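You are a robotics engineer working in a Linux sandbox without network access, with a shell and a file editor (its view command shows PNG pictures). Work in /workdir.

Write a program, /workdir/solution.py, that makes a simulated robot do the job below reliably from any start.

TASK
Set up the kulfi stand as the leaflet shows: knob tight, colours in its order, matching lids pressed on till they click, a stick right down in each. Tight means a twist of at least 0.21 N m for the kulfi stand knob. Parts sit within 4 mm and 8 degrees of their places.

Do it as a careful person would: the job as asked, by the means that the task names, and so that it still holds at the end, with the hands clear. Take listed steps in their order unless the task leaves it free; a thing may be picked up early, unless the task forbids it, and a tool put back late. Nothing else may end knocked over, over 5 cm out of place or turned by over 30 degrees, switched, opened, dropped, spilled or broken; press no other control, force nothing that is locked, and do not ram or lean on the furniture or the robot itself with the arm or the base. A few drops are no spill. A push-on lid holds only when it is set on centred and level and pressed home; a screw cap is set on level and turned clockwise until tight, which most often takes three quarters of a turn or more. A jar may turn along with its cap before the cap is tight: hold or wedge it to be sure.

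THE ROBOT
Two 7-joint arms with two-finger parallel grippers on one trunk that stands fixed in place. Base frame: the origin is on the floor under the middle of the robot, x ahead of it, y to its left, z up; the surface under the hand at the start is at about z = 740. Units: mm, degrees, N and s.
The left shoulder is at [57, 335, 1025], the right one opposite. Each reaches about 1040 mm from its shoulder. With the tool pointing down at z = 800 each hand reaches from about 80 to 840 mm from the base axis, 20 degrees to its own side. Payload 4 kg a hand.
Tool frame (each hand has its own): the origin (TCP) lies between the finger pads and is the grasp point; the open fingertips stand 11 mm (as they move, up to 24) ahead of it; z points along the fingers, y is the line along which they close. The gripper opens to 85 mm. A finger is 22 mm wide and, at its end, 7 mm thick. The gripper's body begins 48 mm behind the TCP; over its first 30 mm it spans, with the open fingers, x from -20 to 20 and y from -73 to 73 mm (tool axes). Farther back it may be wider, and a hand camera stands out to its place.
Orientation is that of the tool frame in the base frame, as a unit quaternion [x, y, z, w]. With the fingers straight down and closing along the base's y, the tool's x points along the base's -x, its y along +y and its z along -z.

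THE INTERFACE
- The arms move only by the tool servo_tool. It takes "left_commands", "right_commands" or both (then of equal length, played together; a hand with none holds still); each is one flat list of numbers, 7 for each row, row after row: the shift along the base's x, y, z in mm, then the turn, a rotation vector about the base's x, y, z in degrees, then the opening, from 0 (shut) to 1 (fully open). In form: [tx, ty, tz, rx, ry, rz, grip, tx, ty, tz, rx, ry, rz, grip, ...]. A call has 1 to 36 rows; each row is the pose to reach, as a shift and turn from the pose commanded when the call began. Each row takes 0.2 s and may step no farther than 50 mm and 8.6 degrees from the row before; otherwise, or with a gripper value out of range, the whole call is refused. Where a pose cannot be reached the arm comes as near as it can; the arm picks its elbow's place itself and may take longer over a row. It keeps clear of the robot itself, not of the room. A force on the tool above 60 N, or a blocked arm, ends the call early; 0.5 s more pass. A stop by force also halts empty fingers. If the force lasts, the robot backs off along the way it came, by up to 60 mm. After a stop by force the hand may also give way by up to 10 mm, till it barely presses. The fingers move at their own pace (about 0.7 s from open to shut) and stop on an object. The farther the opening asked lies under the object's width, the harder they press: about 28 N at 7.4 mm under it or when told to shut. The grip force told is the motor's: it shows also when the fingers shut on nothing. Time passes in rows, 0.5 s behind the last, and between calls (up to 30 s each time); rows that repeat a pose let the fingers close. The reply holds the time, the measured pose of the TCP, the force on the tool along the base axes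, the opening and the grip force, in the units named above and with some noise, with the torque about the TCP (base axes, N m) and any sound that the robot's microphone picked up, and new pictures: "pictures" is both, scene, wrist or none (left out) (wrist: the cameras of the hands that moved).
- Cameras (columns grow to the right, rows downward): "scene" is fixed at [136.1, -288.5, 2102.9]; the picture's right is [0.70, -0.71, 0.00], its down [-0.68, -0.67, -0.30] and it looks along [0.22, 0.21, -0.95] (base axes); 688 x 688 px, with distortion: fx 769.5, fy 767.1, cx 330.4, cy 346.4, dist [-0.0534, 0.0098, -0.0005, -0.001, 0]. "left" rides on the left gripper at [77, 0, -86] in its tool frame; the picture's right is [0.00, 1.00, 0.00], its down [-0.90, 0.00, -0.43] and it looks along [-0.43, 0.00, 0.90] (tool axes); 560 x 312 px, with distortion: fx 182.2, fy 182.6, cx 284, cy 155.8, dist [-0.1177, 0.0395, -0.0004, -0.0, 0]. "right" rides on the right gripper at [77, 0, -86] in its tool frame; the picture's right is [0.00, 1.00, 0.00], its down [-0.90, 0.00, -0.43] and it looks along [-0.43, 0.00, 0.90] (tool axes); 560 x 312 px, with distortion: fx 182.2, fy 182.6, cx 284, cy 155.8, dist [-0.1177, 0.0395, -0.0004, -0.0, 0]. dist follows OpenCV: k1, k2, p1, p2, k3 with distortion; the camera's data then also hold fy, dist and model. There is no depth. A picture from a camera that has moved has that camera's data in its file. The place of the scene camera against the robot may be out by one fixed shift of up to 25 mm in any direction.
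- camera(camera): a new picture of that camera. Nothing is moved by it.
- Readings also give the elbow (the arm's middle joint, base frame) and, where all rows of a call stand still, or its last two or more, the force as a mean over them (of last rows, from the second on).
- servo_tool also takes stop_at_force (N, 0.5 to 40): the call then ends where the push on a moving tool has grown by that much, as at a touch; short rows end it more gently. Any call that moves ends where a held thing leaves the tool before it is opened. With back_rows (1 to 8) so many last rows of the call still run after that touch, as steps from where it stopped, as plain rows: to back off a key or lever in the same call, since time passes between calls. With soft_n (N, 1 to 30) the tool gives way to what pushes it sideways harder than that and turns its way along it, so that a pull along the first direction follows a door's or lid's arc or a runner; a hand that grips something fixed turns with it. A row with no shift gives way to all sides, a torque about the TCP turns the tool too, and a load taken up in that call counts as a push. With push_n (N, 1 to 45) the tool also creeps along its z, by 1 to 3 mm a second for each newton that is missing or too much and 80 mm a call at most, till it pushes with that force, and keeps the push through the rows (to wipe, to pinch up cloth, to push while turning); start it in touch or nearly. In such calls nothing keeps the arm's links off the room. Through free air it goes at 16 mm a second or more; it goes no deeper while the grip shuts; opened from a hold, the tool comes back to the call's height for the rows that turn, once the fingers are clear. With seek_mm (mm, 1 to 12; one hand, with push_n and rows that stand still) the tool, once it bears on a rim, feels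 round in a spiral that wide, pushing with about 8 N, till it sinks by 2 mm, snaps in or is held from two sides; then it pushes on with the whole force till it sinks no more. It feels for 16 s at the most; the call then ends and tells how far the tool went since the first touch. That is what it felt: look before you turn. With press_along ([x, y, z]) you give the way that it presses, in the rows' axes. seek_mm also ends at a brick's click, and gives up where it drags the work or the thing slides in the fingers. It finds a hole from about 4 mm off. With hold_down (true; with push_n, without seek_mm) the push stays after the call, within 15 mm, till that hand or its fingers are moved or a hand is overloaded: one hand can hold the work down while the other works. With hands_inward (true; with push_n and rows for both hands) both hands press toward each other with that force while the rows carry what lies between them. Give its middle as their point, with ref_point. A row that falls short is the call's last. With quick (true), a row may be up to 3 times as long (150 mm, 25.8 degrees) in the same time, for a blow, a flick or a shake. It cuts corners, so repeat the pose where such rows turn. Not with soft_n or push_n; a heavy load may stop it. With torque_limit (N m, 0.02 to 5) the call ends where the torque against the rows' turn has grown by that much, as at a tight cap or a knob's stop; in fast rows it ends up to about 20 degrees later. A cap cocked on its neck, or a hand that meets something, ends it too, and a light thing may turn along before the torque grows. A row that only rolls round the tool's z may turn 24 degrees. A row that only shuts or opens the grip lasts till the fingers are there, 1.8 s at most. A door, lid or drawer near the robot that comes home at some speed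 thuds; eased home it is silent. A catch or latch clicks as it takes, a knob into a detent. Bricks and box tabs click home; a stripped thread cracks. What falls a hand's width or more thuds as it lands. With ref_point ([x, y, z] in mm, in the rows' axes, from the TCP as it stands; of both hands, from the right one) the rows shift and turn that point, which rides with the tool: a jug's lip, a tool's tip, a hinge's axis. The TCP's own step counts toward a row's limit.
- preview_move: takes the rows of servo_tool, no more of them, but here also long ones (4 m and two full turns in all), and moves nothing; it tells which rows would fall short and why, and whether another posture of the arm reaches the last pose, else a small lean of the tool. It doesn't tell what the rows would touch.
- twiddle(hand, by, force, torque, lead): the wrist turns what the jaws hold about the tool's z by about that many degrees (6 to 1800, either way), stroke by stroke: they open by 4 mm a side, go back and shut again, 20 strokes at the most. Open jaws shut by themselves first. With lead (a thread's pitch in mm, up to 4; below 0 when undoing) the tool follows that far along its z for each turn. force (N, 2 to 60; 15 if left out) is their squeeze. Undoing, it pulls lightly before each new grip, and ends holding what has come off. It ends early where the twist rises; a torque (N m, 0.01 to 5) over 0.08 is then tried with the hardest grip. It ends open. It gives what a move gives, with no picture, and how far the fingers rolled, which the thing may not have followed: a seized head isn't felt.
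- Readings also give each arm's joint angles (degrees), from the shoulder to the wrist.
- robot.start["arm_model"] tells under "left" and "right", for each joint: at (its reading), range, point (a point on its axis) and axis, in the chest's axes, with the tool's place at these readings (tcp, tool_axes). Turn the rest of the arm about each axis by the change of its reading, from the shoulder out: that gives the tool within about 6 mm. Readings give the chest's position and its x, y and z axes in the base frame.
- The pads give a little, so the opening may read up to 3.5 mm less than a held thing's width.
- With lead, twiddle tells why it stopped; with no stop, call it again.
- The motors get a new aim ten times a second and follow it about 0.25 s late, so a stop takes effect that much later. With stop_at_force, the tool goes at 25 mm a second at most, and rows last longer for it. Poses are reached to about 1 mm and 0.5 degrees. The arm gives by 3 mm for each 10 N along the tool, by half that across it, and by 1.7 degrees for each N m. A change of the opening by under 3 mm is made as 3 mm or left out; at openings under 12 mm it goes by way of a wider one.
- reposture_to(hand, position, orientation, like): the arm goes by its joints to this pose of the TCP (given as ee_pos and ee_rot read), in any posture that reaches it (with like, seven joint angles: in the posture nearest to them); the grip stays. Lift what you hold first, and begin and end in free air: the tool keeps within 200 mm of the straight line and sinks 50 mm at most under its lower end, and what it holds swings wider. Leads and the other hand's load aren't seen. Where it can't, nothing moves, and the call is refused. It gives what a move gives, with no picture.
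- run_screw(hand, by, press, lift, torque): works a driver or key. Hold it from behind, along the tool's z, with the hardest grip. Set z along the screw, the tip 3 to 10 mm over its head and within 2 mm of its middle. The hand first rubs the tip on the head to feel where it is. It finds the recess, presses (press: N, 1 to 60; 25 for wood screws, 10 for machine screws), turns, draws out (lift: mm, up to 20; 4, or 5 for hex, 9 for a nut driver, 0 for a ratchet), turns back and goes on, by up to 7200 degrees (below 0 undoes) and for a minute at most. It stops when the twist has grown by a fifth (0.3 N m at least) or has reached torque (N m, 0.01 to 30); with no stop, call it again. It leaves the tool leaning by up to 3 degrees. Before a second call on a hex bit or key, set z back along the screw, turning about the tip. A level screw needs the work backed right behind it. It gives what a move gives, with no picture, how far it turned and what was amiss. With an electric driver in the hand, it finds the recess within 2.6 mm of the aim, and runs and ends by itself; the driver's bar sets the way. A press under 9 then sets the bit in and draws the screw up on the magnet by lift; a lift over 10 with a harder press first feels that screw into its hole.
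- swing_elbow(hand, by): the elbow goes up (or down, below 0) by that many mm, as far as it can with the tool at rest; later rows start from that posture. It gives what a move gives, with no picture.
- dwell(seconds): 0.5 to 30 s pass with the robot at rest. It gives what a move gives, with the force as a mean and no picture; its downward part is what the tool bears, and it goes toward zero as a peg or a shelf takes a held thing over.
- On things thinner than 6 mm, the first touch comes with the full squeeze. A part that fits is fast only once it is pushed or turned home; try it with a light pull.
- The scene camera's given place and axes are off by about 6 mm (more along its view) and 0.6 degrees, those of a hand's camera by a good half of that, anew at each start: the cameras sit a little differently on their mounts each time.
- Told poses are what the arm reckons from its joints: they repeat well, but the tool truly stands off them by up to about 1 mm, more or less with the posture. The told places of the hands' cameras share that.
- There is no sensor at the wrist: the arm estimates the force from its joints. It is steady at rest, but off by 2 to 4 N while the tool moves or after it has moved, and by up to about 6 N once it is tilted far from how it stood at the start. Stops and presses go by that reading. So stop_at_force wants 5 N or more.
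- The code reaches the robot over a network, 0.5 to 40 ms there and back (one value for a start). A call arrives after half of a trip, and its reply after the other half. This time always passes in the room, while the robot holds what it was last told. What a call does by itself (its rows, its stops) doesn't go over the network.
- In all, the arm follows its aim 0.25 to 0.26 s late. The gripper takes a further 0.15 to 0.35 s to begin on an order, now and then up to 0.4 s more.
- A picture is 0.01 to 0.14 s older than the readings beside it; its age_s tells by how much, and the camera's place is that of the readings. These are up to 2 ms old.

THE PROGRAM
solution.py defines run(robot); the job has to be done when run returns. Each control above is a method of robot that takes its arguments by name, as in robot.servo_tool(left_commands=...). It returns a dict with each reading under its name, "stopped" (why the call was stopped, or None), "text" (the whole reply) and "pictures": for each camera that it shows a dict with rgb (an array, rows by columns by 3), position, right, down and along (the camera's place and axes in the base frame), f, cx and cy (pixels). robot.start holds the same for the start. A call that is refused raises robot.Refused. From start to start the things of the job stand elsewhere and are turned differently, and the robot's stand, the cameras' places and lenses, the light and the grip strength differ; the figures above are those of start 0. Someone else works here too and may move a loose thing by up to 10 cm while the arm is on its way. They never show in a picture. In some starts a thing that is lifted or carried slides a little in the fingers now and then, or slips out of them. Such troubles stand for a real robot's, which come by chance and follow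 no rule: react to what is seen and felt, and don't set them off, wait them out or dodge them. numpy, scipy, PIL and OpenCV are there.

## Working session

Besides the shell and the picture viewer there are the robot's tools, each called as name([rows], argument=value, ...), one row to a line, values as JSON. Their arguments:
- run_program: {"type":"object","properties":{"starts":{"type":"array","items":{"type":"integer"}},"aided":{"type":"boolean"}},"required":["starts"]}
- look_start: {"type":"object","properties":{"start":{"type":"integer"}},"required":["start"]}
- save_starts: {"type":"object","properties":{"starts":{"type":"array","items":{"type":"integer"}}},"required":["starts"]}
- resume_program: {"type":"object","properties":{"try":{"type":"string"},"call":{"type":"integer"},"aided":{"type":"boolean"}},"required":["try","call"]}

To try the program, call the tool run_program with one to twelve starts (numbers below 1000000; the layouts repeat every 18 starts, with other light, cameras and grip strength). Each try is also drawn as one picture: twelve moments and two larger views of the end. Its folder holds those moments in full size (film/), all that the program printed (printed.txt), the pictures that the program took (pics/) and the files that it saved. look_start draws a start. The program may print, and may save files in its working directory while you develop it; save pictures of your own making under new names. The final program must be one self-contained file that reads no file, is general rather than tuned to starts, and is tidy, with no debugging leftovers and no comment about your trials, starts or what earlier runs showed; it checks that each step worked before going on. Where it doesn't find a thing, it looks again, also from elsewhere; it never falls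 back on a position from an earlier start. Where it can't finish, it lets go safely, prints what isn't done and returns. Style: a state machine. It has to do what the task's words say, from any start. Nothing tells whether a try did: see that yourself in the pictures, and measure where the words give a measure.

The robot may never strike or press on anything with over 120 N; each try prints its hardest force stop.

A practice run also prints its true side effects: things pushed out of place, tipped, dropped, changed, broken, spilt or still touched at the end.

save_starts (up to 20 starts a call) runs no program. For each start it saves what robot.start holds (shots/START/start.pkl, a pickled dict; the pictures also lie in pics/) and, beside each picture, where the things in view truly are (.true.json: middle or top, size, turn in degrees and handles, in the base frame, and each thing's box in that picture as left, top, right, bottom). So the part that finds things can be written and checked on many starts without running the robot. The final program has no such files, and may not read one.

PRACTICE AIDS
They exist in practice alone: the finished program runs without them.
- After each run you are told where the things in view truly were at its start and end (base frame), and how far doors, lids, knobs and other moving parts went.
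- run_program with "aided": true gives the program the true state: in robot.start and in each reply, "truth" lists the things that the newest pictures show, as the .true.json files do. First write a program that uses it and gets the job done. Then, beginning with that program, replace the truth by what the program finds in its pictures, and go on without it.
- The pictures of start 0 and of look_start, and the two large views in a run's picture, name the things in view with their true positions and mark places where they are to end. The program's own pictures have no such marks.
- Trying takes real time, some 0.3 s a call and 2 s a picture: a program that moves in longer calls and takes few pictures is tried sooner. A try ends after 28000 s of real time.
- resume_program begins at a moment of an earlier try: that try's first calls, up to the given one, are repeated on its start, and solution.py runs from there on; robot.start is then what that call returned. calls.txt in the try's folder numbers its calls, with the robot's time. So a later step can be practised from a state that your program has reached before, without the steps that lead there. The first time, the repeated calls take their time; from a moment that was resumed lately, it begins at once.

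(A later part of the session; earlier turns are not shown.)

```bash
cd /workdir; ls; ls runs | tail -30; for d in runs/020_*; do echo == $d; ls $d; tail -n 3 $d/printed.txt; tail -n 2 $d/calls.txt | cut -c1-200; done
```

```text
dev
pics
runs
shots
solution.py
start0
v
017_start0
017_start1
017_start2
017_start3
017_start4
017_start5
018_start0
018_start1
018_start2
018_start3
018_start4
018_start5
019_start0
019_start1
019_start2
019_start3
019_start4
019_start5
020_start18
020_start19
020_start20
020_start21
020_start22
020_start23
020_start24
020_start25
020_start26
020_start27
020_start28
020_start29
== runs/020_start18
calls.txt
film
film.png
pics
printed.txt
solution.py
281 681.3 s servo_tool
282 686.9 s camera
== runs/020_start19
calls.txt
film
film.png
log.pkl
notes.txt
pics
printed.txt
solution.py
1147 the kulfi stand is set up
515 1143.3 s servo_tool
516 1147.3 s servo_tool
== runs/020_start20
pics
printed.txt
solution.py
== runs/020_start21
calls.txt
film
film.png
pics
printed.txt
solution.py
162 397.7 s servo_tool
163 403.0 s preview_move
== runs/020_start22
calls.txt
film
film.png
pics
printed.txt
solution.py
408 942.3 s servo_tool
409 943.8 s servo_tool
== runs/020_start23
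calls.txt
film
film.png
pics
printed.txt
solution.py
64 128.9 s reposture_to
65 130.8 s reposture_to
== runs/020_start24
pics
printed.txt
solution.py
== runs/020_start25
pics
printed.txt
solution.py
== runs/020_start26
calls.txt
film
film.png
pics
printed.txt
solution.py
336 FETCH: the mould slipped out of the fingers
160 361.8 s servo_tool
161 362.0 s camera
== runs/020_start27
pics
printed.txt
solution.py
== runs/020_start28
calls.txt
film
film.png
pics
printed.txt
solution.py
71 117.3 s servo_tool
72 124.6 s servo_tool
== runs/020_start29
calls.txt
film
film.png
pics
printed.txt
solution.py
76 130.7 s servo_tool
77 132.3 s servo_tooltail: cannot open 'runs/020_start20/calls.txt' for reading: No such file or directory
tail: cannot open 'runs/020_start24/calls.txt' for reading: No such file or directory
tail: cannot open 'runs/020_start25/calls.txt' for reading: No such file or directory
tail: cannot open 'runs/020_start27/calls.txt' for reading: No such file or directory
```

```bash
cd /workdir/dev; wc -l p1.py p2.py p3.py devtail.py x3.py build.py; cat devtail.py; cat x3.py; cat build.py
```

```text
  606 p1.py
  361 p2.py
  851 p3.py
   94 devtail.py
   10 x3.py
   13 build.py
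 1935 total


import pickle, time, traceback, io, base64
np.set_printoptions(precision=2, suppress=True, linewidth=250)
LOG, NOTES, CLOCK = [], [], [0.0, 0]


def note(*a):
    NOTES.append('%6.1f #%d ' % tuple(CLOCK) + ' '.join('%.2f' % x if isinstance(x, (float, np.floating)) else str(x) for x in a))


SNAPS, TRUTH = {}, []


def truth_near(thing):
    c = [t for t in TRUTH if thing.kind.name in t['name']]
    if not c: return ''
    t = min(c, key=lambda t: np.linalg.norm(t['centre'] - thing.middle))
    return 'TRUE %s tilt %s d %s' % (t['centre'], t['tilt'], (thing.middle - t['centre']).round(1))


def spoil(job, goal):
    return goal


KINDS = {k.name: k for k in (STAND, PLATE, KNOB, MOULD, LID, STICK)}


class Pk(pickle.Pickler):
    def persistent_id(s, o):
        if isinstance(o, Logged): return 'robot'
        if isinstance(o, Kind): return o.name
        if isinstance(o, type) and globals().get(o.__name__) is o and o.__module__ == __name__: return 'class ' + o.__name__


def snapshot(job, state):
    note('STATE', state.name, len(job.table.done))
    f = io.BytesIO(); Pk(f).dump((job.__dict__, state.name)); SNAPS[CLOCK[1]] = f.getvalue()


def resume(job, state):
    if not globals().get('SNAP'): return state
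    class Up(pickle.Unpickler):
        def persistent_load(s, k):
            return job.robot if k == 'robot' else globals()[k[6:]] if k.startswith('class ') else KINDS[k]
    d, name = Up(io.BytesIO(base64.b64decode(SNAP))).load()
    job.__dict__.update(d)
    return State[name]


class Logged:
    def __init__(s, robot):
        s.robot, s.start, s.Refused = robot, robot.start, robot.Refused
        LOG.append(('start', {}, s.strip(robot.start)))

    def strip(s, r):
        r = dict(r)
        r['pictures'] = {c: {k: v for k, v in p.items() if k != 'rgb'} for c, p in (r.get('pictures') or {}).items()}
        return r

    def __getattr__(s, name):
        def call(**kw):
            CLOCK[1] += 1
            try:
                r = getattr(s.robot, name)(**kw)
            except s.Refused as e:
                LOG.append((name, kw, str(e))); note('REFUSED', e); raise
            LOG.append((name, kw, s.strip(r)))
            if r.get('truth'): TRUTH[:] = r['truth']
            if name == 'preview_move':
                if 'fall short' in r['text']: note('  PREVIEW', r['text'][:260].replace('\n', ' '))
                return r
            CLOCK[0] = r.get('time', CLOCK[0])
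            odd = {k: v for k, v in r.items() if not k.startswith(('left_', 'right_', 'chest', 'pictures', 'text', 'time', 'stopped', 'truth', 'taken')) and 'joints allow' not in k}
            if odd: note('  !', str(odd)[:200])
            if r.get('stopped') and 'as much as was asked' not in r['stopped'] and 'amount asked' not in r['stopped']: note('  STOP', r['stopped'][:200])
            return r
        return call


def run(robot):
    shown = print
    def both(*a):
        note('PRINT', *a); shown('%.0f' % CLOCK[0], *a)
    globals()['print'] = both
    try:
        Job(Logged(robot)).run()
    except Exception:
        note(traceback.format_exc()); shown(traceback.format_exc()[-700:])
    finally:
        globals()['print'] = shown
        if not globals().get('REPLAYING'):
            pickle.dump((LOG, SNAPS), open('log.pkl', 'wb'))
            open('notes.txt', 'w').write('\n'.join(NOTES) + '\n')

SPOILT = set()
def spoil(job, goal):
    n = len(job.table.done)
    size = {0: 2.5, 1: 2.5, 3: 6, 9: 2.5, 11: 2.0, 15: 3, 17: 2}.get(n)
    if not size or n in SPOILT or int(job.stand_for[job.hands[0]].foot[0]) % 2: return goal
    SPOILT.add(n)
    d = size * bearing(np.float64(37 * n + job.table.stand.foot[1] * 7))
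    note('SPOIL', d)
    return replace(goal, place=goal.place + d)
import sys,re,pickle,base64
src=''.join(open('/workdir/dev/'+f).read() for f in ('p1.py','p2.py','p3.py'))
if len(sys.argv)>1 and sys.argv[1]=='final':
    src=''.join(l for l in src.splitlines(True) if not l.rstrip().endswith('# DEV'))
else:
    src+=open('/workdir/dev/devtail.py').read()
    open('/workdir/dev/sol.py','w').write(src)
    if len(sys.argv)>2:
        LOG,SN=pickle.load(open('/workdir/runs/%s/log.pkl'%sys.argv[1],'rb'))
        src+='\nSNAP = %r\nCLOCK[1] = %s\n'%(base64.b64encode(SN[int(sys.argv[2])]).decode(),sys.argv[2])
    if len(sys.argv)>3: src+=open(sys.argv[3]).read()
open('/workdir/solution.py','w').write(src)
print(len(src.splitlines()),'lines')
```

```bash
cd /workdir/dev; cat p1.py
```

```text
"""Sets up the kulfi stand as its leaflet shows.

A state machine runs through the leaflet's steps: plate, knob, moulds, lids, sticks. Each part is
found afresh just before it is taken, is measured in the fingers, and is checked once it is set.
A part that goes missing is hunted for, and one that lies askew is set upright before it is used.
Lengths are in mm, angles in degrees, forces in N, torques in N m.
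"""
import copy
import itertools
import math
from collections import Counter
from dataclasses import dataclass, replace
from enum import Enum, auto

import cv2
import numpy as np
from scipy.spatial.transform import Rotation

# ---------------------------------------------------------------------------------------------
# The parts


@dataclass(frozen=True)
class Kind:
    name: str
    profile: tuple      # circles (height over the foot, radius) that span the shape
    width: float = 0    # between the pads
    pinch: float = 0    # height over the foot at which the pads take it
    bite: float = 0     # how far the fingertips reach past that height
    lean: float = 0     # how far the hand may lean with it
    entry: float = 0    # height of its foot over the table where it may first touch the stand
    seat: float = 0     # the same once it is set
    slack: float = 0    # how far off that height it may be felt to stop
    push: float = 0     # the force with which it is pressed before the fingers let go
    rests: tuple = ()   # tilts at which it may be let go on the table, each with a cost
    marks: tuple = ()   # rings (height, radius, side they show to, look, weight) that tell top from bottom

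    @property
    def height(self):
        return self.profile[-1][0]

    @property
    def radius(self):
        return max(radius for _, radius in self.profile)

    @property
    def size(self):
        return math.hypot(self.radius, self.height / 2)


STAND = Kind('stand', ((8, 87.6),))
PLATE = Kind('plate', ((4, 87.9),), width=28.3, pinch=12, bite=4.5, lean=15, entry=81, seat=52, slack=3.5,
             rests=((0, 0),))
KNOB = Kind('knob', ((0, 8), (8, 15.7), (26, 15.7)), width=31.4, pinch=18, bite=8, entry=81, seat=75, slack=4.5,
            rests=((0, 0), (10, 2), (90, 12), (105, 15)), marks=((0, 5, -1, 'brass', 0.6),))
MOULD = Kind('mould', ((0, 13), (73, 21), (85, 21)), width=42, pinch=82, bite=17, lean=25, entry=56, seat=8, slack=5,
             rests=((0, 0), (84, 12)))
LID = Kind('lid', ((0, 24.4), (11, 24.2)), width=48.8, pinch=7, bite=4.5, lean=20, entry=93, seat=83, slack=4.5, push=20,
           rests=((0, 0), (25, 1), (45, 2), (60, 5), (90, 15)),
           marks=((18, 1, 1, 'hole', 0.25), (9, 1, -1, 'hole', 0.25), (15, 3, 0, None, 0.15)))
STICK = Kind('stick', ((0, 2.7), (130, 2.7)), width=5.6, pinch=118, bite=12, lean=40, entry=102, seat=24, slack=45,
             rests=((90, 10), (70, 12), (50, 15)))

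TABLE = 740.0
UP = np.array([0.0, 0.0, 1.0])
UPRIGHT = Rotation.identity()
HOLE_CIRCLE, HOLE_RADIUS = 62.0, 18.3
RACK_LENGTH, RACK_WIDTH, RACK_TOP, RACK_PITCH = 240.0, 50.0, TABLE + 40, 40.0

# Hue range, and the weights of red, green and blue that bring out an edge against grey or white.
TINTS = {'pink': ((-45, 6), (1, -1, 0)),
         'green': ((62, 170), (-0.7, 1, -0.3)),
         'yellow': ((29, 58), (0.5, 0.5, -1)),
         'wood': ((6, 29), (1, -0.3, -0.7)),
         'cane': ((25, 44), (1, -0.3, -0.7)),
         'brass': ((15, 65), (0.5, 0.5, -1))}
COLOURS = ('pink', 'green', 'yellow')
TABLE_GREY = 110


def bearing(angle):
    """Level unit vectors at these angles."""
    angle = np.radians(angle)
    return np.stack([np.cos(angle), np.sin(angle), np.zeros_like(angle)], axis=-1)


def wrap(angle, period=360.0):
    return (angle + period / 2) % period - period / 2


def unit(vectors):
    return vectors / (np.linalg.norm(vectors, axis=-1, keepdims=True) + 1e-9)


def yawed(angle):
    return Rotation.from_rotvec(np.multiply.outer(angle, UP), degrees=True)


def pitched(angle):
    return Rotation.from_rotvec(np.multiply.outer(angle, (0, 1, 0)), degrees=True)


def level_distance(first, second):
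    return np.linalg.norm((first - second)[..., :2], axis=-1)


def hull_points(profile, count=60):
    ring = bearing(np.arange(count) * 360 / count)
    return np.vstack([height * UP + radius * ring for height, radius in profile])


def tip_reach(opening):
    """How far the fingertips stand ahead of the TCP."""
    return math.sqrt(57.15 ** 2 - (opening / 2 - 4.925) ** 2) - 32.045


def finger_thickness(behind_tip):
    return np.interp(behind_tip, (0, 30, 55), (7.5, 9, 31))


# ---------------------------------------------------------------------------------------------
# Seeing


class Camera:
    """A camera's mount on its carrier (a tool, or the base), and the correction found for it."""

    def __init__(self, picture, origin=np.zeros(3), turn=UPRIGHT):
        axes = np.column_stack([picture['right'], picture['down'], picture['along']])
        self.place = turn.inv().apply(np.array(picture['position']) - origin)
        self.axes = turn.inv() * Rotation.from_matrix(axes)
        self.correct(np.zeros(6))

    def correct(self, correction):
        self.correction = correction
        self.true_place = self.place + correction[:3]
        self.true_axes = (Rotation.from_rotvec(correction[3:], degrees=True) * self.axes).as_matrix()


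class View:
    """One picture, with the geometry to project the room into it."""

    def __init__(self, picture, camera, origin=np.zeros(3), turn=UPRIGHT, opening=None):
        self.camera, self.origin, self.turn, self.opening = camera, origin, turn.as_matrix(), opening
        self.focal = np.array([picture['f'], picture.get('fy', picture['f'])])
        self.centre = np.array([picture['cx'], picture['cy']])
        self.distortion = picture.get('dist', (0, 0, 0, 0, 0))
        self.rgb = self.balance(np.asarray(picture['rgb'], np.float32))
        self.size = np.array(self.rgb.shape[1::-1])
        self.hidden = np.zeros(self.rgb.shape[:2], np.uint8)
        self.cache = {}

    @staticmethod
    def balance(rgb):
        """Scales the channels so that the commonest dull colour, the table's, is a middle grey."""
        pixels = cv2.blur(rgb, (5, 5))[::4, ::4].reshape(-1, 3)
        top, low = pixels.max(1), pixels.min(1)
        dull = pixels[(top > 50) & (top < 190) & (top - low < 0.3 * top)]
        if len(dull) < 200:
            return rgb
        level = np.median(dull.mean(1))
        cast = np.median(dull / dull.mean(1, keepdims=True), axis=0)
        return (rgb / cast * (TABLE_GREY / level)).astype(np.float32)

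    @property
    def eye(self):
        return self.origin + self.turn @ self.camera.true_place

    def project(self, points):
        local = (points - self.eye) @ (self.turn @ self.camera.true_axes)
        depth = np.maximum(local[..., 2], 1.0)
        x, y = np.clip(local[..., 0] / depth, -3, 3), np.clip(local[..., 1] / depth, -3, 3)
        k1, k2, p1, p2, k3 = self.distortion
        r2 = x * x + y * y
        radial = 1 + r2 * (k1 + r2 * (k2 + r2 * k3))
        bent = np.stack([x * radial + 2 * p1 * x * y + p2 * (r2 + 2 * x * x),
                         y * radial + p1 * (r2 + 2 * y * y) + 2 * p2 * x * y], axis=-1)
        return bent * self.focal + self.centre

    def onto_level(self, pixels, height):
        """Where the rays of these pixels meet a level plane."""
        matrix = np.array([[self.focal[0], 0, self.centre[0]], [0, self.focal[1], self.centre[1]], [0, 0, 1]])
        flat = cv2.undistortPointsIter(np.asarray(pixels, float).reshape(-1, 1, 2), matrix,
                                       np.array(self.distortion, float), None, None, (3, 30, 1e-8))[:, 0]
        rays = np.c_[flat, np.ones(len(flat))] @ (self.turn @ self.camera.true_axes).T
        return self.eye + rays * ((height - self.eye[2]) / np.minimum(rays[:, 2], -1e-3))[:, None]

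    def hiding(self, bodies, margin=2):
        """The same view, less what these convex bodies cover and a margin of some pixels."""
        view = copy.copy(self)
        view.hidden = self.hidden.copy()
        for points in bodies:
            outline = cv2.convexHull(np.round(self.project(points)).astype(np.int32))
            cv2.fillConvexPoly(view.hidden, outline, 1)
            cv2.polylines(view.hidden, [outline], True, 1, 2 * margin)
        return view

    def sees(self, points):
        """Whether the points lie in the picture, and neither in a hidden part nor behind the gripper."""
        pixels = self.project(points)
        seen = ((pixels > 2) & (pixels < self.size - 3)).all(-1)
        seen &= sample(self.hidden, pixels, cv2.INTER_NEAREST) == 0
        if self.opening is None:
            return seen
        eye = self.camera.true_place
        rays = (points - self.origin) @ self.turn - eye
        for face in (12, -12):
            share = (face - eye[0]) / np.minimum(rays[..., 0], -1e-3)
            across = np.abs(eye[1] + share * rays[..., 1]) - self.opening / 2
            behind = tip_reach(self.opening) - eye[2] - share * rays[..., 2]
            finger = (behind > -2) & (across > -2) & (across < finger_thickness(behind) + 4)
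            seen &= ~((share < 1) & (finger | (behind > 55)))
        return seen

    def likeness(self, look):
        """An image that is about 1 or more on things of this look, and about 0 on the table."""
        if look not in self.cache:
            light = np.log((self.rgb.mean(2) + 10) / (TABLE_GREY + 10)) / 0.3
            if look in TINTS:
                smooth = cv2.GaussianBlur(self.rgb, (0, 0), 0.7)
                hue, saturation, value = cv2.split(cv2.cvtColor(smooth, cv2.COLOR_RGB2HSV))
                first, last = TINTS[look][0]
                inside = (last - first) / 2 - np.abs(wrap(hue - (first + last) / 2))
                dull = 0.1 if look in ('pink', 'green', 'wood') else 0.2
                image = (np.clip(inside / 6 + 0.5, 0, 1) * np.clip((saturation - dull) / 0.2, 0, 1)
                         * np.clip((value - 15) / 15, 0, 1))
                if look in ('cane', 'brass'):
                    image *= np.clip(light + 1.7, 0, 1)
            elif look == 'hole':
                image = np.abs(light - cv2.medianBlur(cv2.medianBlur(light, 5), 5)) / 1.5
            elif look == 'black':
                image = np.log((TABLE_GREY + 10) / (self.rgb.max(2) + 10)) / 0.3
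            else:
                image = light if look == 'light' else -light
            self.cache[look] = image.astype(np.float32)
        return self.cache[look]

    def patches(self, look, width):
        """The likeness, within 0 and 1, of patches that are not much wider than so many mm."""
        if (look, width) not in self.cache:
            image = self.likeness('black' if look == 'dark' else look)
            side = int((1.7 * width + 8) * self.focal[0] / (self.eye[2] - TABLE)) | 1
            image = np.minimum(image, cv2.morphologyEx(image, cv2.MORPH_TOPHAT, np.ones((side, side))))
            self.cache[look, width] = np.clip(image - {'light': 1, 'dark': 0.4}.get(look, 0), 0, 1)
        return self.cache[look, width]

    def edge_image(self, look):
        weights = TINTS[look][1] if look in TINTS else np.full(3, 1 / 3 if look == 'light' else -1 / 3)
        return self.rgb @ np.array(weights, np.float32)


def sample(image, pixels, method=cv2.INTER_LINEAR):
    flat = pixels.reshape(-1, 2).astype(np.float32)
    padded = np.vstack([flat, np.zeros((-len(flat) % 1024 or 1024, 2), np.float32)]).reshape(-1, 1024, 2)
    values = cv2.remap(image, padded, None, method, borderMode=cv2.BORDER_REPLICATE)
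    return values.ravel()[:len(flat)].reshape(pixels.shape[:-1])


def outline_match(view, profile, look, feet):
    """For each place, the shares of an upright thing's outline that are borne out and that are in view."""
    heights, radii = np.array(profile, float).T
    ring = bearing(np.arange(24) * 15.0)
    drop = np.maximum(view.eye[2] - feet[:, None, None, 2] - heights, 1.0)
    outermost = ((((feet - view.eye) @ ring.T)[..., None] + radii) / drop).argmax(-1)
    centres = feet[:, None] + heights[outermost][..., None] * UP
    pixel = np.linalg.norm(feet - view.eye, axis=1)[:, None, None] / view.focal[0]
    band, radius = np.maximum(1.3 * pixel, 2.0), radii[outermost][..., None]
    image = view.likeness(look)
    inner = np.maximum(*(sample(image, view.project(centres + (radius - share * band) * ring)) for share in (0.4, 1)))
    outer = sample(image, view.project(centres + (radius + 1.3 * band) * ring))
    if look == 'dark':
        outer = np.maximum(outer, -outer - 1)
    seen = view.sees(centres + radius * ring)
    return np.array([(np.clip(inner - outer, -1, 1) * seen).mean(1), seen.mean(1)])


def grid(centre, half_x, half_y, step):
    xs, ys = np.meshgrid(np.arange(-half_x, half_x + 1e-6, step), np.arange(-half_y, half_y + 1e-6, step))
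    return centre + np.stack([xs.ravel(), ys.ravel(), np.zeros(xs.size)], axis=1)


def search(views, profile, look, feet, count=1):
    """The places that the views agree on, as (match, foot), the best first."""
    def match(places):
        borne_out, in_view = sum(outline_match(view, profile, look, places) for view in views)
        return borne_out / np.maximum(in_view, 0.5 + 0.25 * len(views))

    height, radius = profile[-1]
    if look in TINTS:
        probes = feet[:, None] + height * UP + 0.7 * radius * bearing(np.arange(4) * 90.0)
        votes = sum(sample(view.likeness(look), view.project(probes)).mean(1) > 0.3 for view in views)
        feet = feet[votes >= (len(views) + 2) // 3]
    found = []
    matches = match(feet) if len(feet) else np.zeros(0)
    while len(feet) and len(found) < count + 2:
        nearby = grid(feet[matches.argmax()], 4, 4, 1)
        fine = match(nearby)
        found.append((fine.max(), nearby[fine.argmax()]))
        apart = np.linalg.norm(feet - found[-1][1], axis=1) > 1.6 * radius
        feet, matches = feet[apart], matches[apart]
    return sorted(found, key=lambda entry: -entry[0])[:count]


def hull_match(view, image, bodies, inside, outside):
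    """For convex bodies, the shares of the outline that the image bears out and that are in view.

    The image is probed so many pixels inside and outside of the outline.
    """
    rows, pixels = np.arange(len(bodies))[:, None], view.project(bodies)
    corners = (pixels @ bearing(np.arange(25) * 15.0)[:, :2].T).argmax(1)
    sides = np.diff(pixels[rows, corners], axis=1)
    lengths = np.linalg.norm(sides, axis=-1) + 1e-9
    run = np.cumsum(lengths, axis=1)
    stations = run[:, -1:] * (np.arange(40) + 0.5) / 40
    side = (run[:, None] < stations[..., None]).sum(-1)
    share = ((run[rows, side] - stations) / lengths[rows, side])[..., None]
    on = bodies[rows, corners[rows, side]] * share + bodies[rows, corners[rows, side + 1]] * (1 - share)
    at, normals = view.project(on), unit(sides[rows, side][..., ::-1] * (1, -1))
    contrast = sample(image, at - inside * normals) - 0.75 * sample(image, at + outside * normals)
< truncated lines 320-335 >
....patches(look, 2 * kind.radius), bodies, 1.1 - bleed, 1.3 + bleed)
        borne_out, in_view = borne_out + shares[0], in_view + shares[1]
        for height, radius, side, mark, weight in marks:
            ring = placed(((height, radius),), 6)
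            shown = view.sees(ring).mean(1) * (side * (unit(view.eye - middles) * axes).sum(1) > -0.1)
            there = np.clip(sample(view.likeness(mark or look), view.project(ring)), 0, 1).mean(1)
            borne_out += weight * shown * (there - 0.35)
    return borne_out / np.maximum(in_view, 0.4 + 0.35 * len(views))


def seed_points(views, kind, look, centre, reach, rng):
    """Points over the table, within reach of a centre, that have this look in most views, and in how many."""
    images = [view.patches(look, 2 * kind.radius) for view in views]
    points = [centre[None]]
    for view, image in zip(views, images):
        pixels = np.argwhere((image > 0.5) & (view.hidden == 0))[:, ::-1]
        if len(pixels):
            points.append(view.onto_level(rng.choice(pixels, 60000), TABLE + 3 + 165 * rng.random(60000) ** 2))
    points = np.vstack(points)
    points = points[(np.abs(points - centre)[:, :2] < reach).all(1)]
    seen = np.array([view.sees(points) for view in views])
    alike = [sample(cv2.dilate(image, None), view.project(points)) > 0.5 for view, image in zip(views, images)]
    votes = (seen & alike).sum(0)
    agreed = votes > 0.65 * seen.sum(0)
    return points[agreed], votes[agreed]


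def settle(views, kind, look, seeds, rng):
    """The pose among the seeds that suits the views best: (match, middle, axis).

    Guesses are bred in separate broods, one for each rough direction of the axis.
    """
    directions = np.vstack([UP, -UP, bearing(np.arange(8) * 45.0)])
    first, second = rng.choice(seeds, (2, 4000))
    axes = unit(second - first + rng.normal(0, 0.4 * kind.radius, first.shape))
    broods = np.argsort(-directions @ axes.T, axis=1)[:, :300:3]
    middles, axes = (first + second)[broods] / 2, axes[broods]
    heights, radii = np.array(kind.profile, float).T
    for generation, spread in enumerate(np.geomspace(12, 1, 16)):
        if kind is KNOB:    # too round to show its tilt, but it always stands or lies
            axes = unit(np.where(np.abs(axes[..., 2:]) > 0.7, axes * UP, axes * (1, 1, 0)))
        middles = np.clip(middles, seeds.min(0) - kind.size / 2, seeds.max(0) + kind.size / 2)
        lowest = (axes[..., 2:] * (heights - kind.height / 2) - np.hypot(axes[..., :1], axes[..., 1:2]) * radii).min(-1)
        middles[..., 2] = np.maximum(middles[..., 2], TABLE - lowest)
        matches = pose_match(views, kind, look, middles.reshape(-1, 3), axes.reshape(-1, 3), kind.marks).reshape(-1, 100)
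        fittest = np.argsort(-matches.max(1))[:max(len(directions) - generation, 3), None]
        parents = fittest, np.tile(np.argsort(-matches, axis=1)[fittest[:, 0], :10], 10)
        middles, axes = middles[parents], axes[parents]
        sizes = spread * rng.random((len(axes), 100, 1)) ** 2 * (np.arange(100) >= 10)[:, None]
        middles += sizes * (rng.normal(size=axes.shape) + rng.normal(size=sizes.shape) * axes * kind.height / 50)
        axes = unit(axes + sizes * rng.normal(size=axes.shape) / kind.size)
    return pose_match(views, kind, look, middles[0, :1], axes[0, :1])[0], middles[0, 0], axes[0, 0]


def find_strays(views, kind, look, centre, reach, count):
    """Things of this kind that lie anyhow within reach of a centre, as (match, middle, axis), the best first."""
    rng = np.random.default_rng(0)
    seeds, votes = seed_points(views, kind, look, centre, reach, rng)
    found = []
    while len(seeds) > 5 and len(found) < count:
        some = rng.permutation(np.unique(np.round(seeds / 6), axis=0, return_index=True)[1])[:1500]
        crowd = np.exp(-((seeds[some, None] - seeds[some]) ** 2).sum(-1) / kind.size ** 2) @ votes[some] ** 3.0
        near = np.linalg.norm(seeds - seeds[some[crowd.argmax()]], axis=1) < kind.size + 15
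        found.append(settle(views, kind, look, seeds[near], rng))
        seeds, votes = seeds[~near], votes[~near]
    return sorted(found, key=lambda entry: -entry[0])


def find_edges(view, points, look, reach):
    """Along the outline of the points' hull: (outline points, edge pixels, outward normals, count in view)."""
    pixels = view.project(points)
    corners = cv2.convexHull(pixels.astype(np.float32), returnPoints=False)[:, 0]
    corners = np.r_[corners, corners[0]]
    sides = np.diff(pixels[corners], axis=0)
    lengths = np.linalg.norm(sides, axis=1) + 1e-9
    run = np.r_[0, np.cumsum(lengths)]
    stations = np.arange(0.5, run[-1], max(1.5, run[-1] / 150))
    side = np.searchsorted(run, stations) - 1
    share = ((stations - run[side]) / lengths[side])[:, None]
    on = points[corners[side]] * (1 - share) + points[corners[side + 1]] * share
    at = view.project(on)
    normals = sides[side][:, ::-1] * (1, -1) / lengths[side][:, None]
    normals *= np.sign(((at - pixels.mean(0)) * normals).sum(1))[:, None]
    steps = np.arange(-reach - 1, reach + 1.01, 0.25)
    across = sample(view.edge_image(look), at[:, None] + steps[:, None] * normals[:, None], cv2.INTER_CUBIC)
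    across = (np.roll(across, 1, axis=0) + across + np.roll(across, -1, axis=0)) / 3
    fall = across[:, :-8] - across[:, 8:]
    best = fall.argmax(1)
    seen = view.sees(on)
    good = seen & (best > 0) & (best < fall.shape[1] - 1) & (fall.max(1) > 5.5)
    rows, best = np.flatnonzero(good), best[good]
    before, peak, after = (fall[rows, best + k] for k in (-1, 0, 1))
    offsets = steps[4:][best] + 0.125 * (before - after) / (before - 2 * peak + after - 1e-6)
    return on[good], at[good] + offsets[:, None] * normals[good], normals[good], seen.sum()


def solve(misfit, values, spreads, tolerance):
    """Robust least squares on a misfit in pixels; each value is held to zero by its spread."""
    free = np.flatnonzero(spreads)
    stiffness = 1 / spreads[free] ** 2
    for _ in range(6):
        residual = misfit(values)
        slopes = np.column_stack([(misfit(values + 0.01 * np.eye(len(values))[k]) - residual) / 0.01 for k in free])
        weighted = slopes.T / (1 + (residual / tolerance) ** 2)
        values = values.copy()
        values[free] -= np.linalg.solve(weighted @ slopes + np.diag(stiffness),
                                        weighted @ residual + stiffness * values[free])
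    return values, misfit(values)


@dataclass
class Fit:
    place: np.ndarray
    turn: Rotation
    support: float      # share of the outline in view that lies on an edge
    growth: float       # pixels by which the outline looks wider than the model


def fit_outline(views, points, look, place, turn=UPRIGHT, shift=(20, 20, 0), tilt=(0, 0, 0), reach=4.0,
                frame=UPRIGHT, camera=None):
    """Lays a convex body on the edges in the views.

    shift and tilt tell how freely it moves along and about the frame's axes. A camera that is
    named has its mount corrected along with it.
    """
    spreads = np.r_[shift, tilt, 0.4, (4, 4, 4, 0.45, 0.45, 0.45) if camera else np.zeros(6)]
    values = np.r_[np.zeros(7), camera.correction if camera else np.zeros(6)]

    def pose(trial):
        if camera:
            camera.correct(trial[7:])
        return place + frame.apply(trial[:3]), Rotation.from_rotvec(frame.apply(trial[3:6]), degrees=True) * turn

    def misfit(trial):
        at, turned = pose(trial)
        return np.concatenate([((view.project(at + body @ turned.as_matrix().T) - pixels) * normals).sum(1) + trial[6]
                               for view, body, pixels, normals in edges])

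    for span in (reach, max(reach / 2, 2.0), 2.0):
        at, turned = pose(values)
        edges, in_view = [], 0
        for view in views:
            on, pixels, normals, count = find_edges(view, at + turned.apply(points), look, span)
            edges.append((view, (on - at) @ turned.as_matrix(), pixels, normals))
            in_view += count
        if sum(len(entry[1]) for entry in edges) < 12:
            return Fit(place, turn, 0.0, 0.0)
        values, residual = solve(misfit, values, spreads, span / 4)
    return Fit(*pose(values), np.sum(np.abs(residual) < 0.8) / in_view, values[6])


def pattern_yaw(views, centre, circles):
    """The turn, within a sixth of a circle, of six like rings (height, radius) round the centre."""
    yaws = np.arange(0, 60, 0.5)
    ring = bearing(np.arange(24) * 15.0)
    middles = centre * (1, 1, 0) + HOLE_CIRCLE * bearing(yaws[:, None, None] + 60 * np.arange(6)[:, None])
    strength = np.zeros(len(yaws))
    for view, (height, radius) in itertools.product(views, circles):
        band = 0.8 * np.linalg.norm(centre - view.eye) / view.focal[0]
        inner, outer = (sample(view.likeness('light'), view.project(middles + height * UP + (radius + side) * ring))
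                        for side in (-band, band))
        seen = view.sees(middles + height * UP + radius * ring)
        strength += (np.tanh(np.abs(inner - outer) * 1.5) * seen).sum((1, 2)) / np.maximum(seen.sum((1, 2)), 24)
    offsets = wrap(yaws - yaws[strength.argmax()], 60)
    weights = np.maximum(strength - 0.3 * strength.max() - 0.7 * np.median(strength), 0) * (np.abs(offsets) < 8) + 1e-9
    return yaws[strength.argmax()] + offsets @ weights / weights.sum()


def colour_turn(views, centre, colours):
    """How far the stand has turned, if clearly, going by the colours of its moulds: {former direction: colour}."""
    turns, strength = np.arange(-180, 180, 1.5), 0
    rim = (MOULD.seat + MOULD.height) * UP + 17 * bearing(np.arange(12) * 30.0)
    for view, (direction, colour) in itertools.product(views, colours.items()):
        points = centre + HOLE_CIRCLE * bearing(direction + turns)[:, None] + rim
        strength += np.where(view.sees(points), sample(view.likeness(colour), view.project(points)), 0.5).mean(1)
    strength = strength / (len(views) * len(colours)) - np.abs(turns) / 2000
    return turns[strength.argmax()] if strength.max() > strength[len(turns) // 2] + 0.15 else 0.0


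def find_discs(views, feet):
    """The stand and the plate, told apart by the plate's holes: {kind: foot}."""
    ring = HOLE_CIRCLE * bearing(np.arange(72) * 5.0) + 5 * UP
    discs = {}
    for match, foot in search(views, STAND.profile, 'light', feet, count=2):
        if match < 0.5:
            continue
        light = np.concatenate([sample(view.likeness('light'), view.project(foot + ring))[view.sees(foot + ring)]
                                - sample(view.likeness('light'), view.project(foot + ring * (1.37, 1.37, 1))).mean()
                                for view in views])
        discs.setdefault(PLATE if np.mean(light < -1) > 0.33 else STAND, foot)
    return discs


def align(view, seen_at, true_at):
    """Corrects a fixed camera so that what it saw at some places falls on their true places."""
    pixels = view.project(np.array(seen_at))

    def misfit(correction):
        view.camera.correct(correction)
        return (view.project(np.array(true_at)) - pixels).ravel() * 3

    solve(misfit, view.camera.correction, np.array([20, 20, 15, 0.5, 0.5, 0.5]), 100)


RACK_FACE = np.array([(x * RACK_LENGTH / 2, y * RACK_WIDTH / 2, 0) for x in (-1, 1) for y in (-1, 1)])


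def find_rack(views, centre):
    """The top face of the stick rack, as a Fit; None if it is not seen."""
    step, half = 3, 690
    places = grid(centre * (1, 1, 0) + RACK_TOP * UP, half, half, step)
    seen = [view.sees(places) for view in views]
    lit = [view.likeness('wood') * np.clip(view.likeness('light') + 1.7, 0, 1) for view in views]
    wood = sum(sample(image, view.project(places)) * mask for view, image, mask in zip(views, lit, seen))
    wood = (wood / np.maximum(sum(seen), 1)).reshape(2 * half // step + 1, -1).astype(np.float32)
    patch = grid(np.zeros(3), 150, 150, step)
    best = (0.0, None, None)
    for yaw in range(0, 180, 4):
        beyond = (np.abs(yawed(-yaw).apply(patch)[:, :2]) - (RACK_LENGTH / 2, RACK_WIDTH / 2)).max(1)
        face, border = beyond < 0, (beyond > 0) & (beyond < 20)
        kernel = (face / face.sum() - border / border.sum()).reshape(101, 101).astype(np.float32)
        match = cv2.filter2D(wood, -1, kernel, borderType=cv2.BORDER_CONSTANT)
        best = max(best, (float(match.max()), int(match.argmax()), yaw), key=lambda entry: entry[0])
    if best[0] < 0.35:
        return None
    return fit_outline(views, RACK_FACE, 'wood', places[best[1]], yawed(best[2]), tilt=(0, 0, 5), reach=5)


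LEAFLET_FACE = np.array([(0.355 * height, y, height) for height in (0, 260) for y in (-210, 210)])


def find_leaflet(views, stand):
    """The corners of the leaflet, which leans back behind the stand."""
    faces = np.vstack([grid(stand + (250, 0, 0), 100, 200, 10)[:, None] + yawed(yaw).apply(LEAFLET_FACE)
                       for yaw in range(-12, 13, 4)])
    return faces[sum(hull_match(view, np.clip(view.likeness('light') - 1, 0, 1), faces, 4, 4)[0] for view in views).argmax()]


def read_leaflet(view):
    """The colours of the leaflet's view from above, clockwise from the far left; None if not legible."""
    spots = []
    for colour in COLOURS:
        _, _, stats, middles = cv2.connectedComponentsWithStats((view.likeness(colour) > 0.6).astype(np.uint8))
        spots += [(colour, middle, area) for (_, _, width, height, area), middle in zip(stats[1:], middles[1:])
                  if 15 < area < 900 and area > 0.5 * width * height]
    if len(spots) < 6:
        return None
    places = view.onto_level([middle for _, middle, _ in spots], TABLE)[:, :2]
    areas = np.array([area for _, _, area in spots])
    best = (0.12, None)
    for first, second in itertools.permutations(range(len(spots)), 2):
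        side = places[second] - places[first]
        if not 12 < np.linalg.norm(side) < 48:
            continue
        for third in np.flatnonzero(np.linalg.norm(places - places[second], axis=1) < 48):
            next_side = places[third] - places[second]
            size = side[1] * next_side[0] - side[0] * next_side[1]
            if size < 0.5 * np.linalg.norm(side) * np.linalg.norm(next_side) + 1:
                continue
            corners = places[first] + np.cumsum([0 * side, side, next_side, next_side - side, -side, -next_side], axis=0)
            distances = np.linalg.norm(corners[:, None] - places, axis=2)
            ring = distances.argmin(1)
            error = distances.min(1).mean() / math.sqrt(size)
            if error < best[0] and areas[ring].max() < 2.5 * areas[ring].min():
                best = (error, ring)
    if best[1] is None:
        return None
    ring = best[1]
    offsets = places[ring] - places[ring].mean(0)
    rightmost = np.argmin(offsets[:, 1] / np.linalg.norm(offsets, axis=1))
    order = tuple(spots[k][0] for k in np.roll(ring, 2 - rightmost))
    return order if all(order.count(colour) == 2 for colour in COLOURS) else None
```

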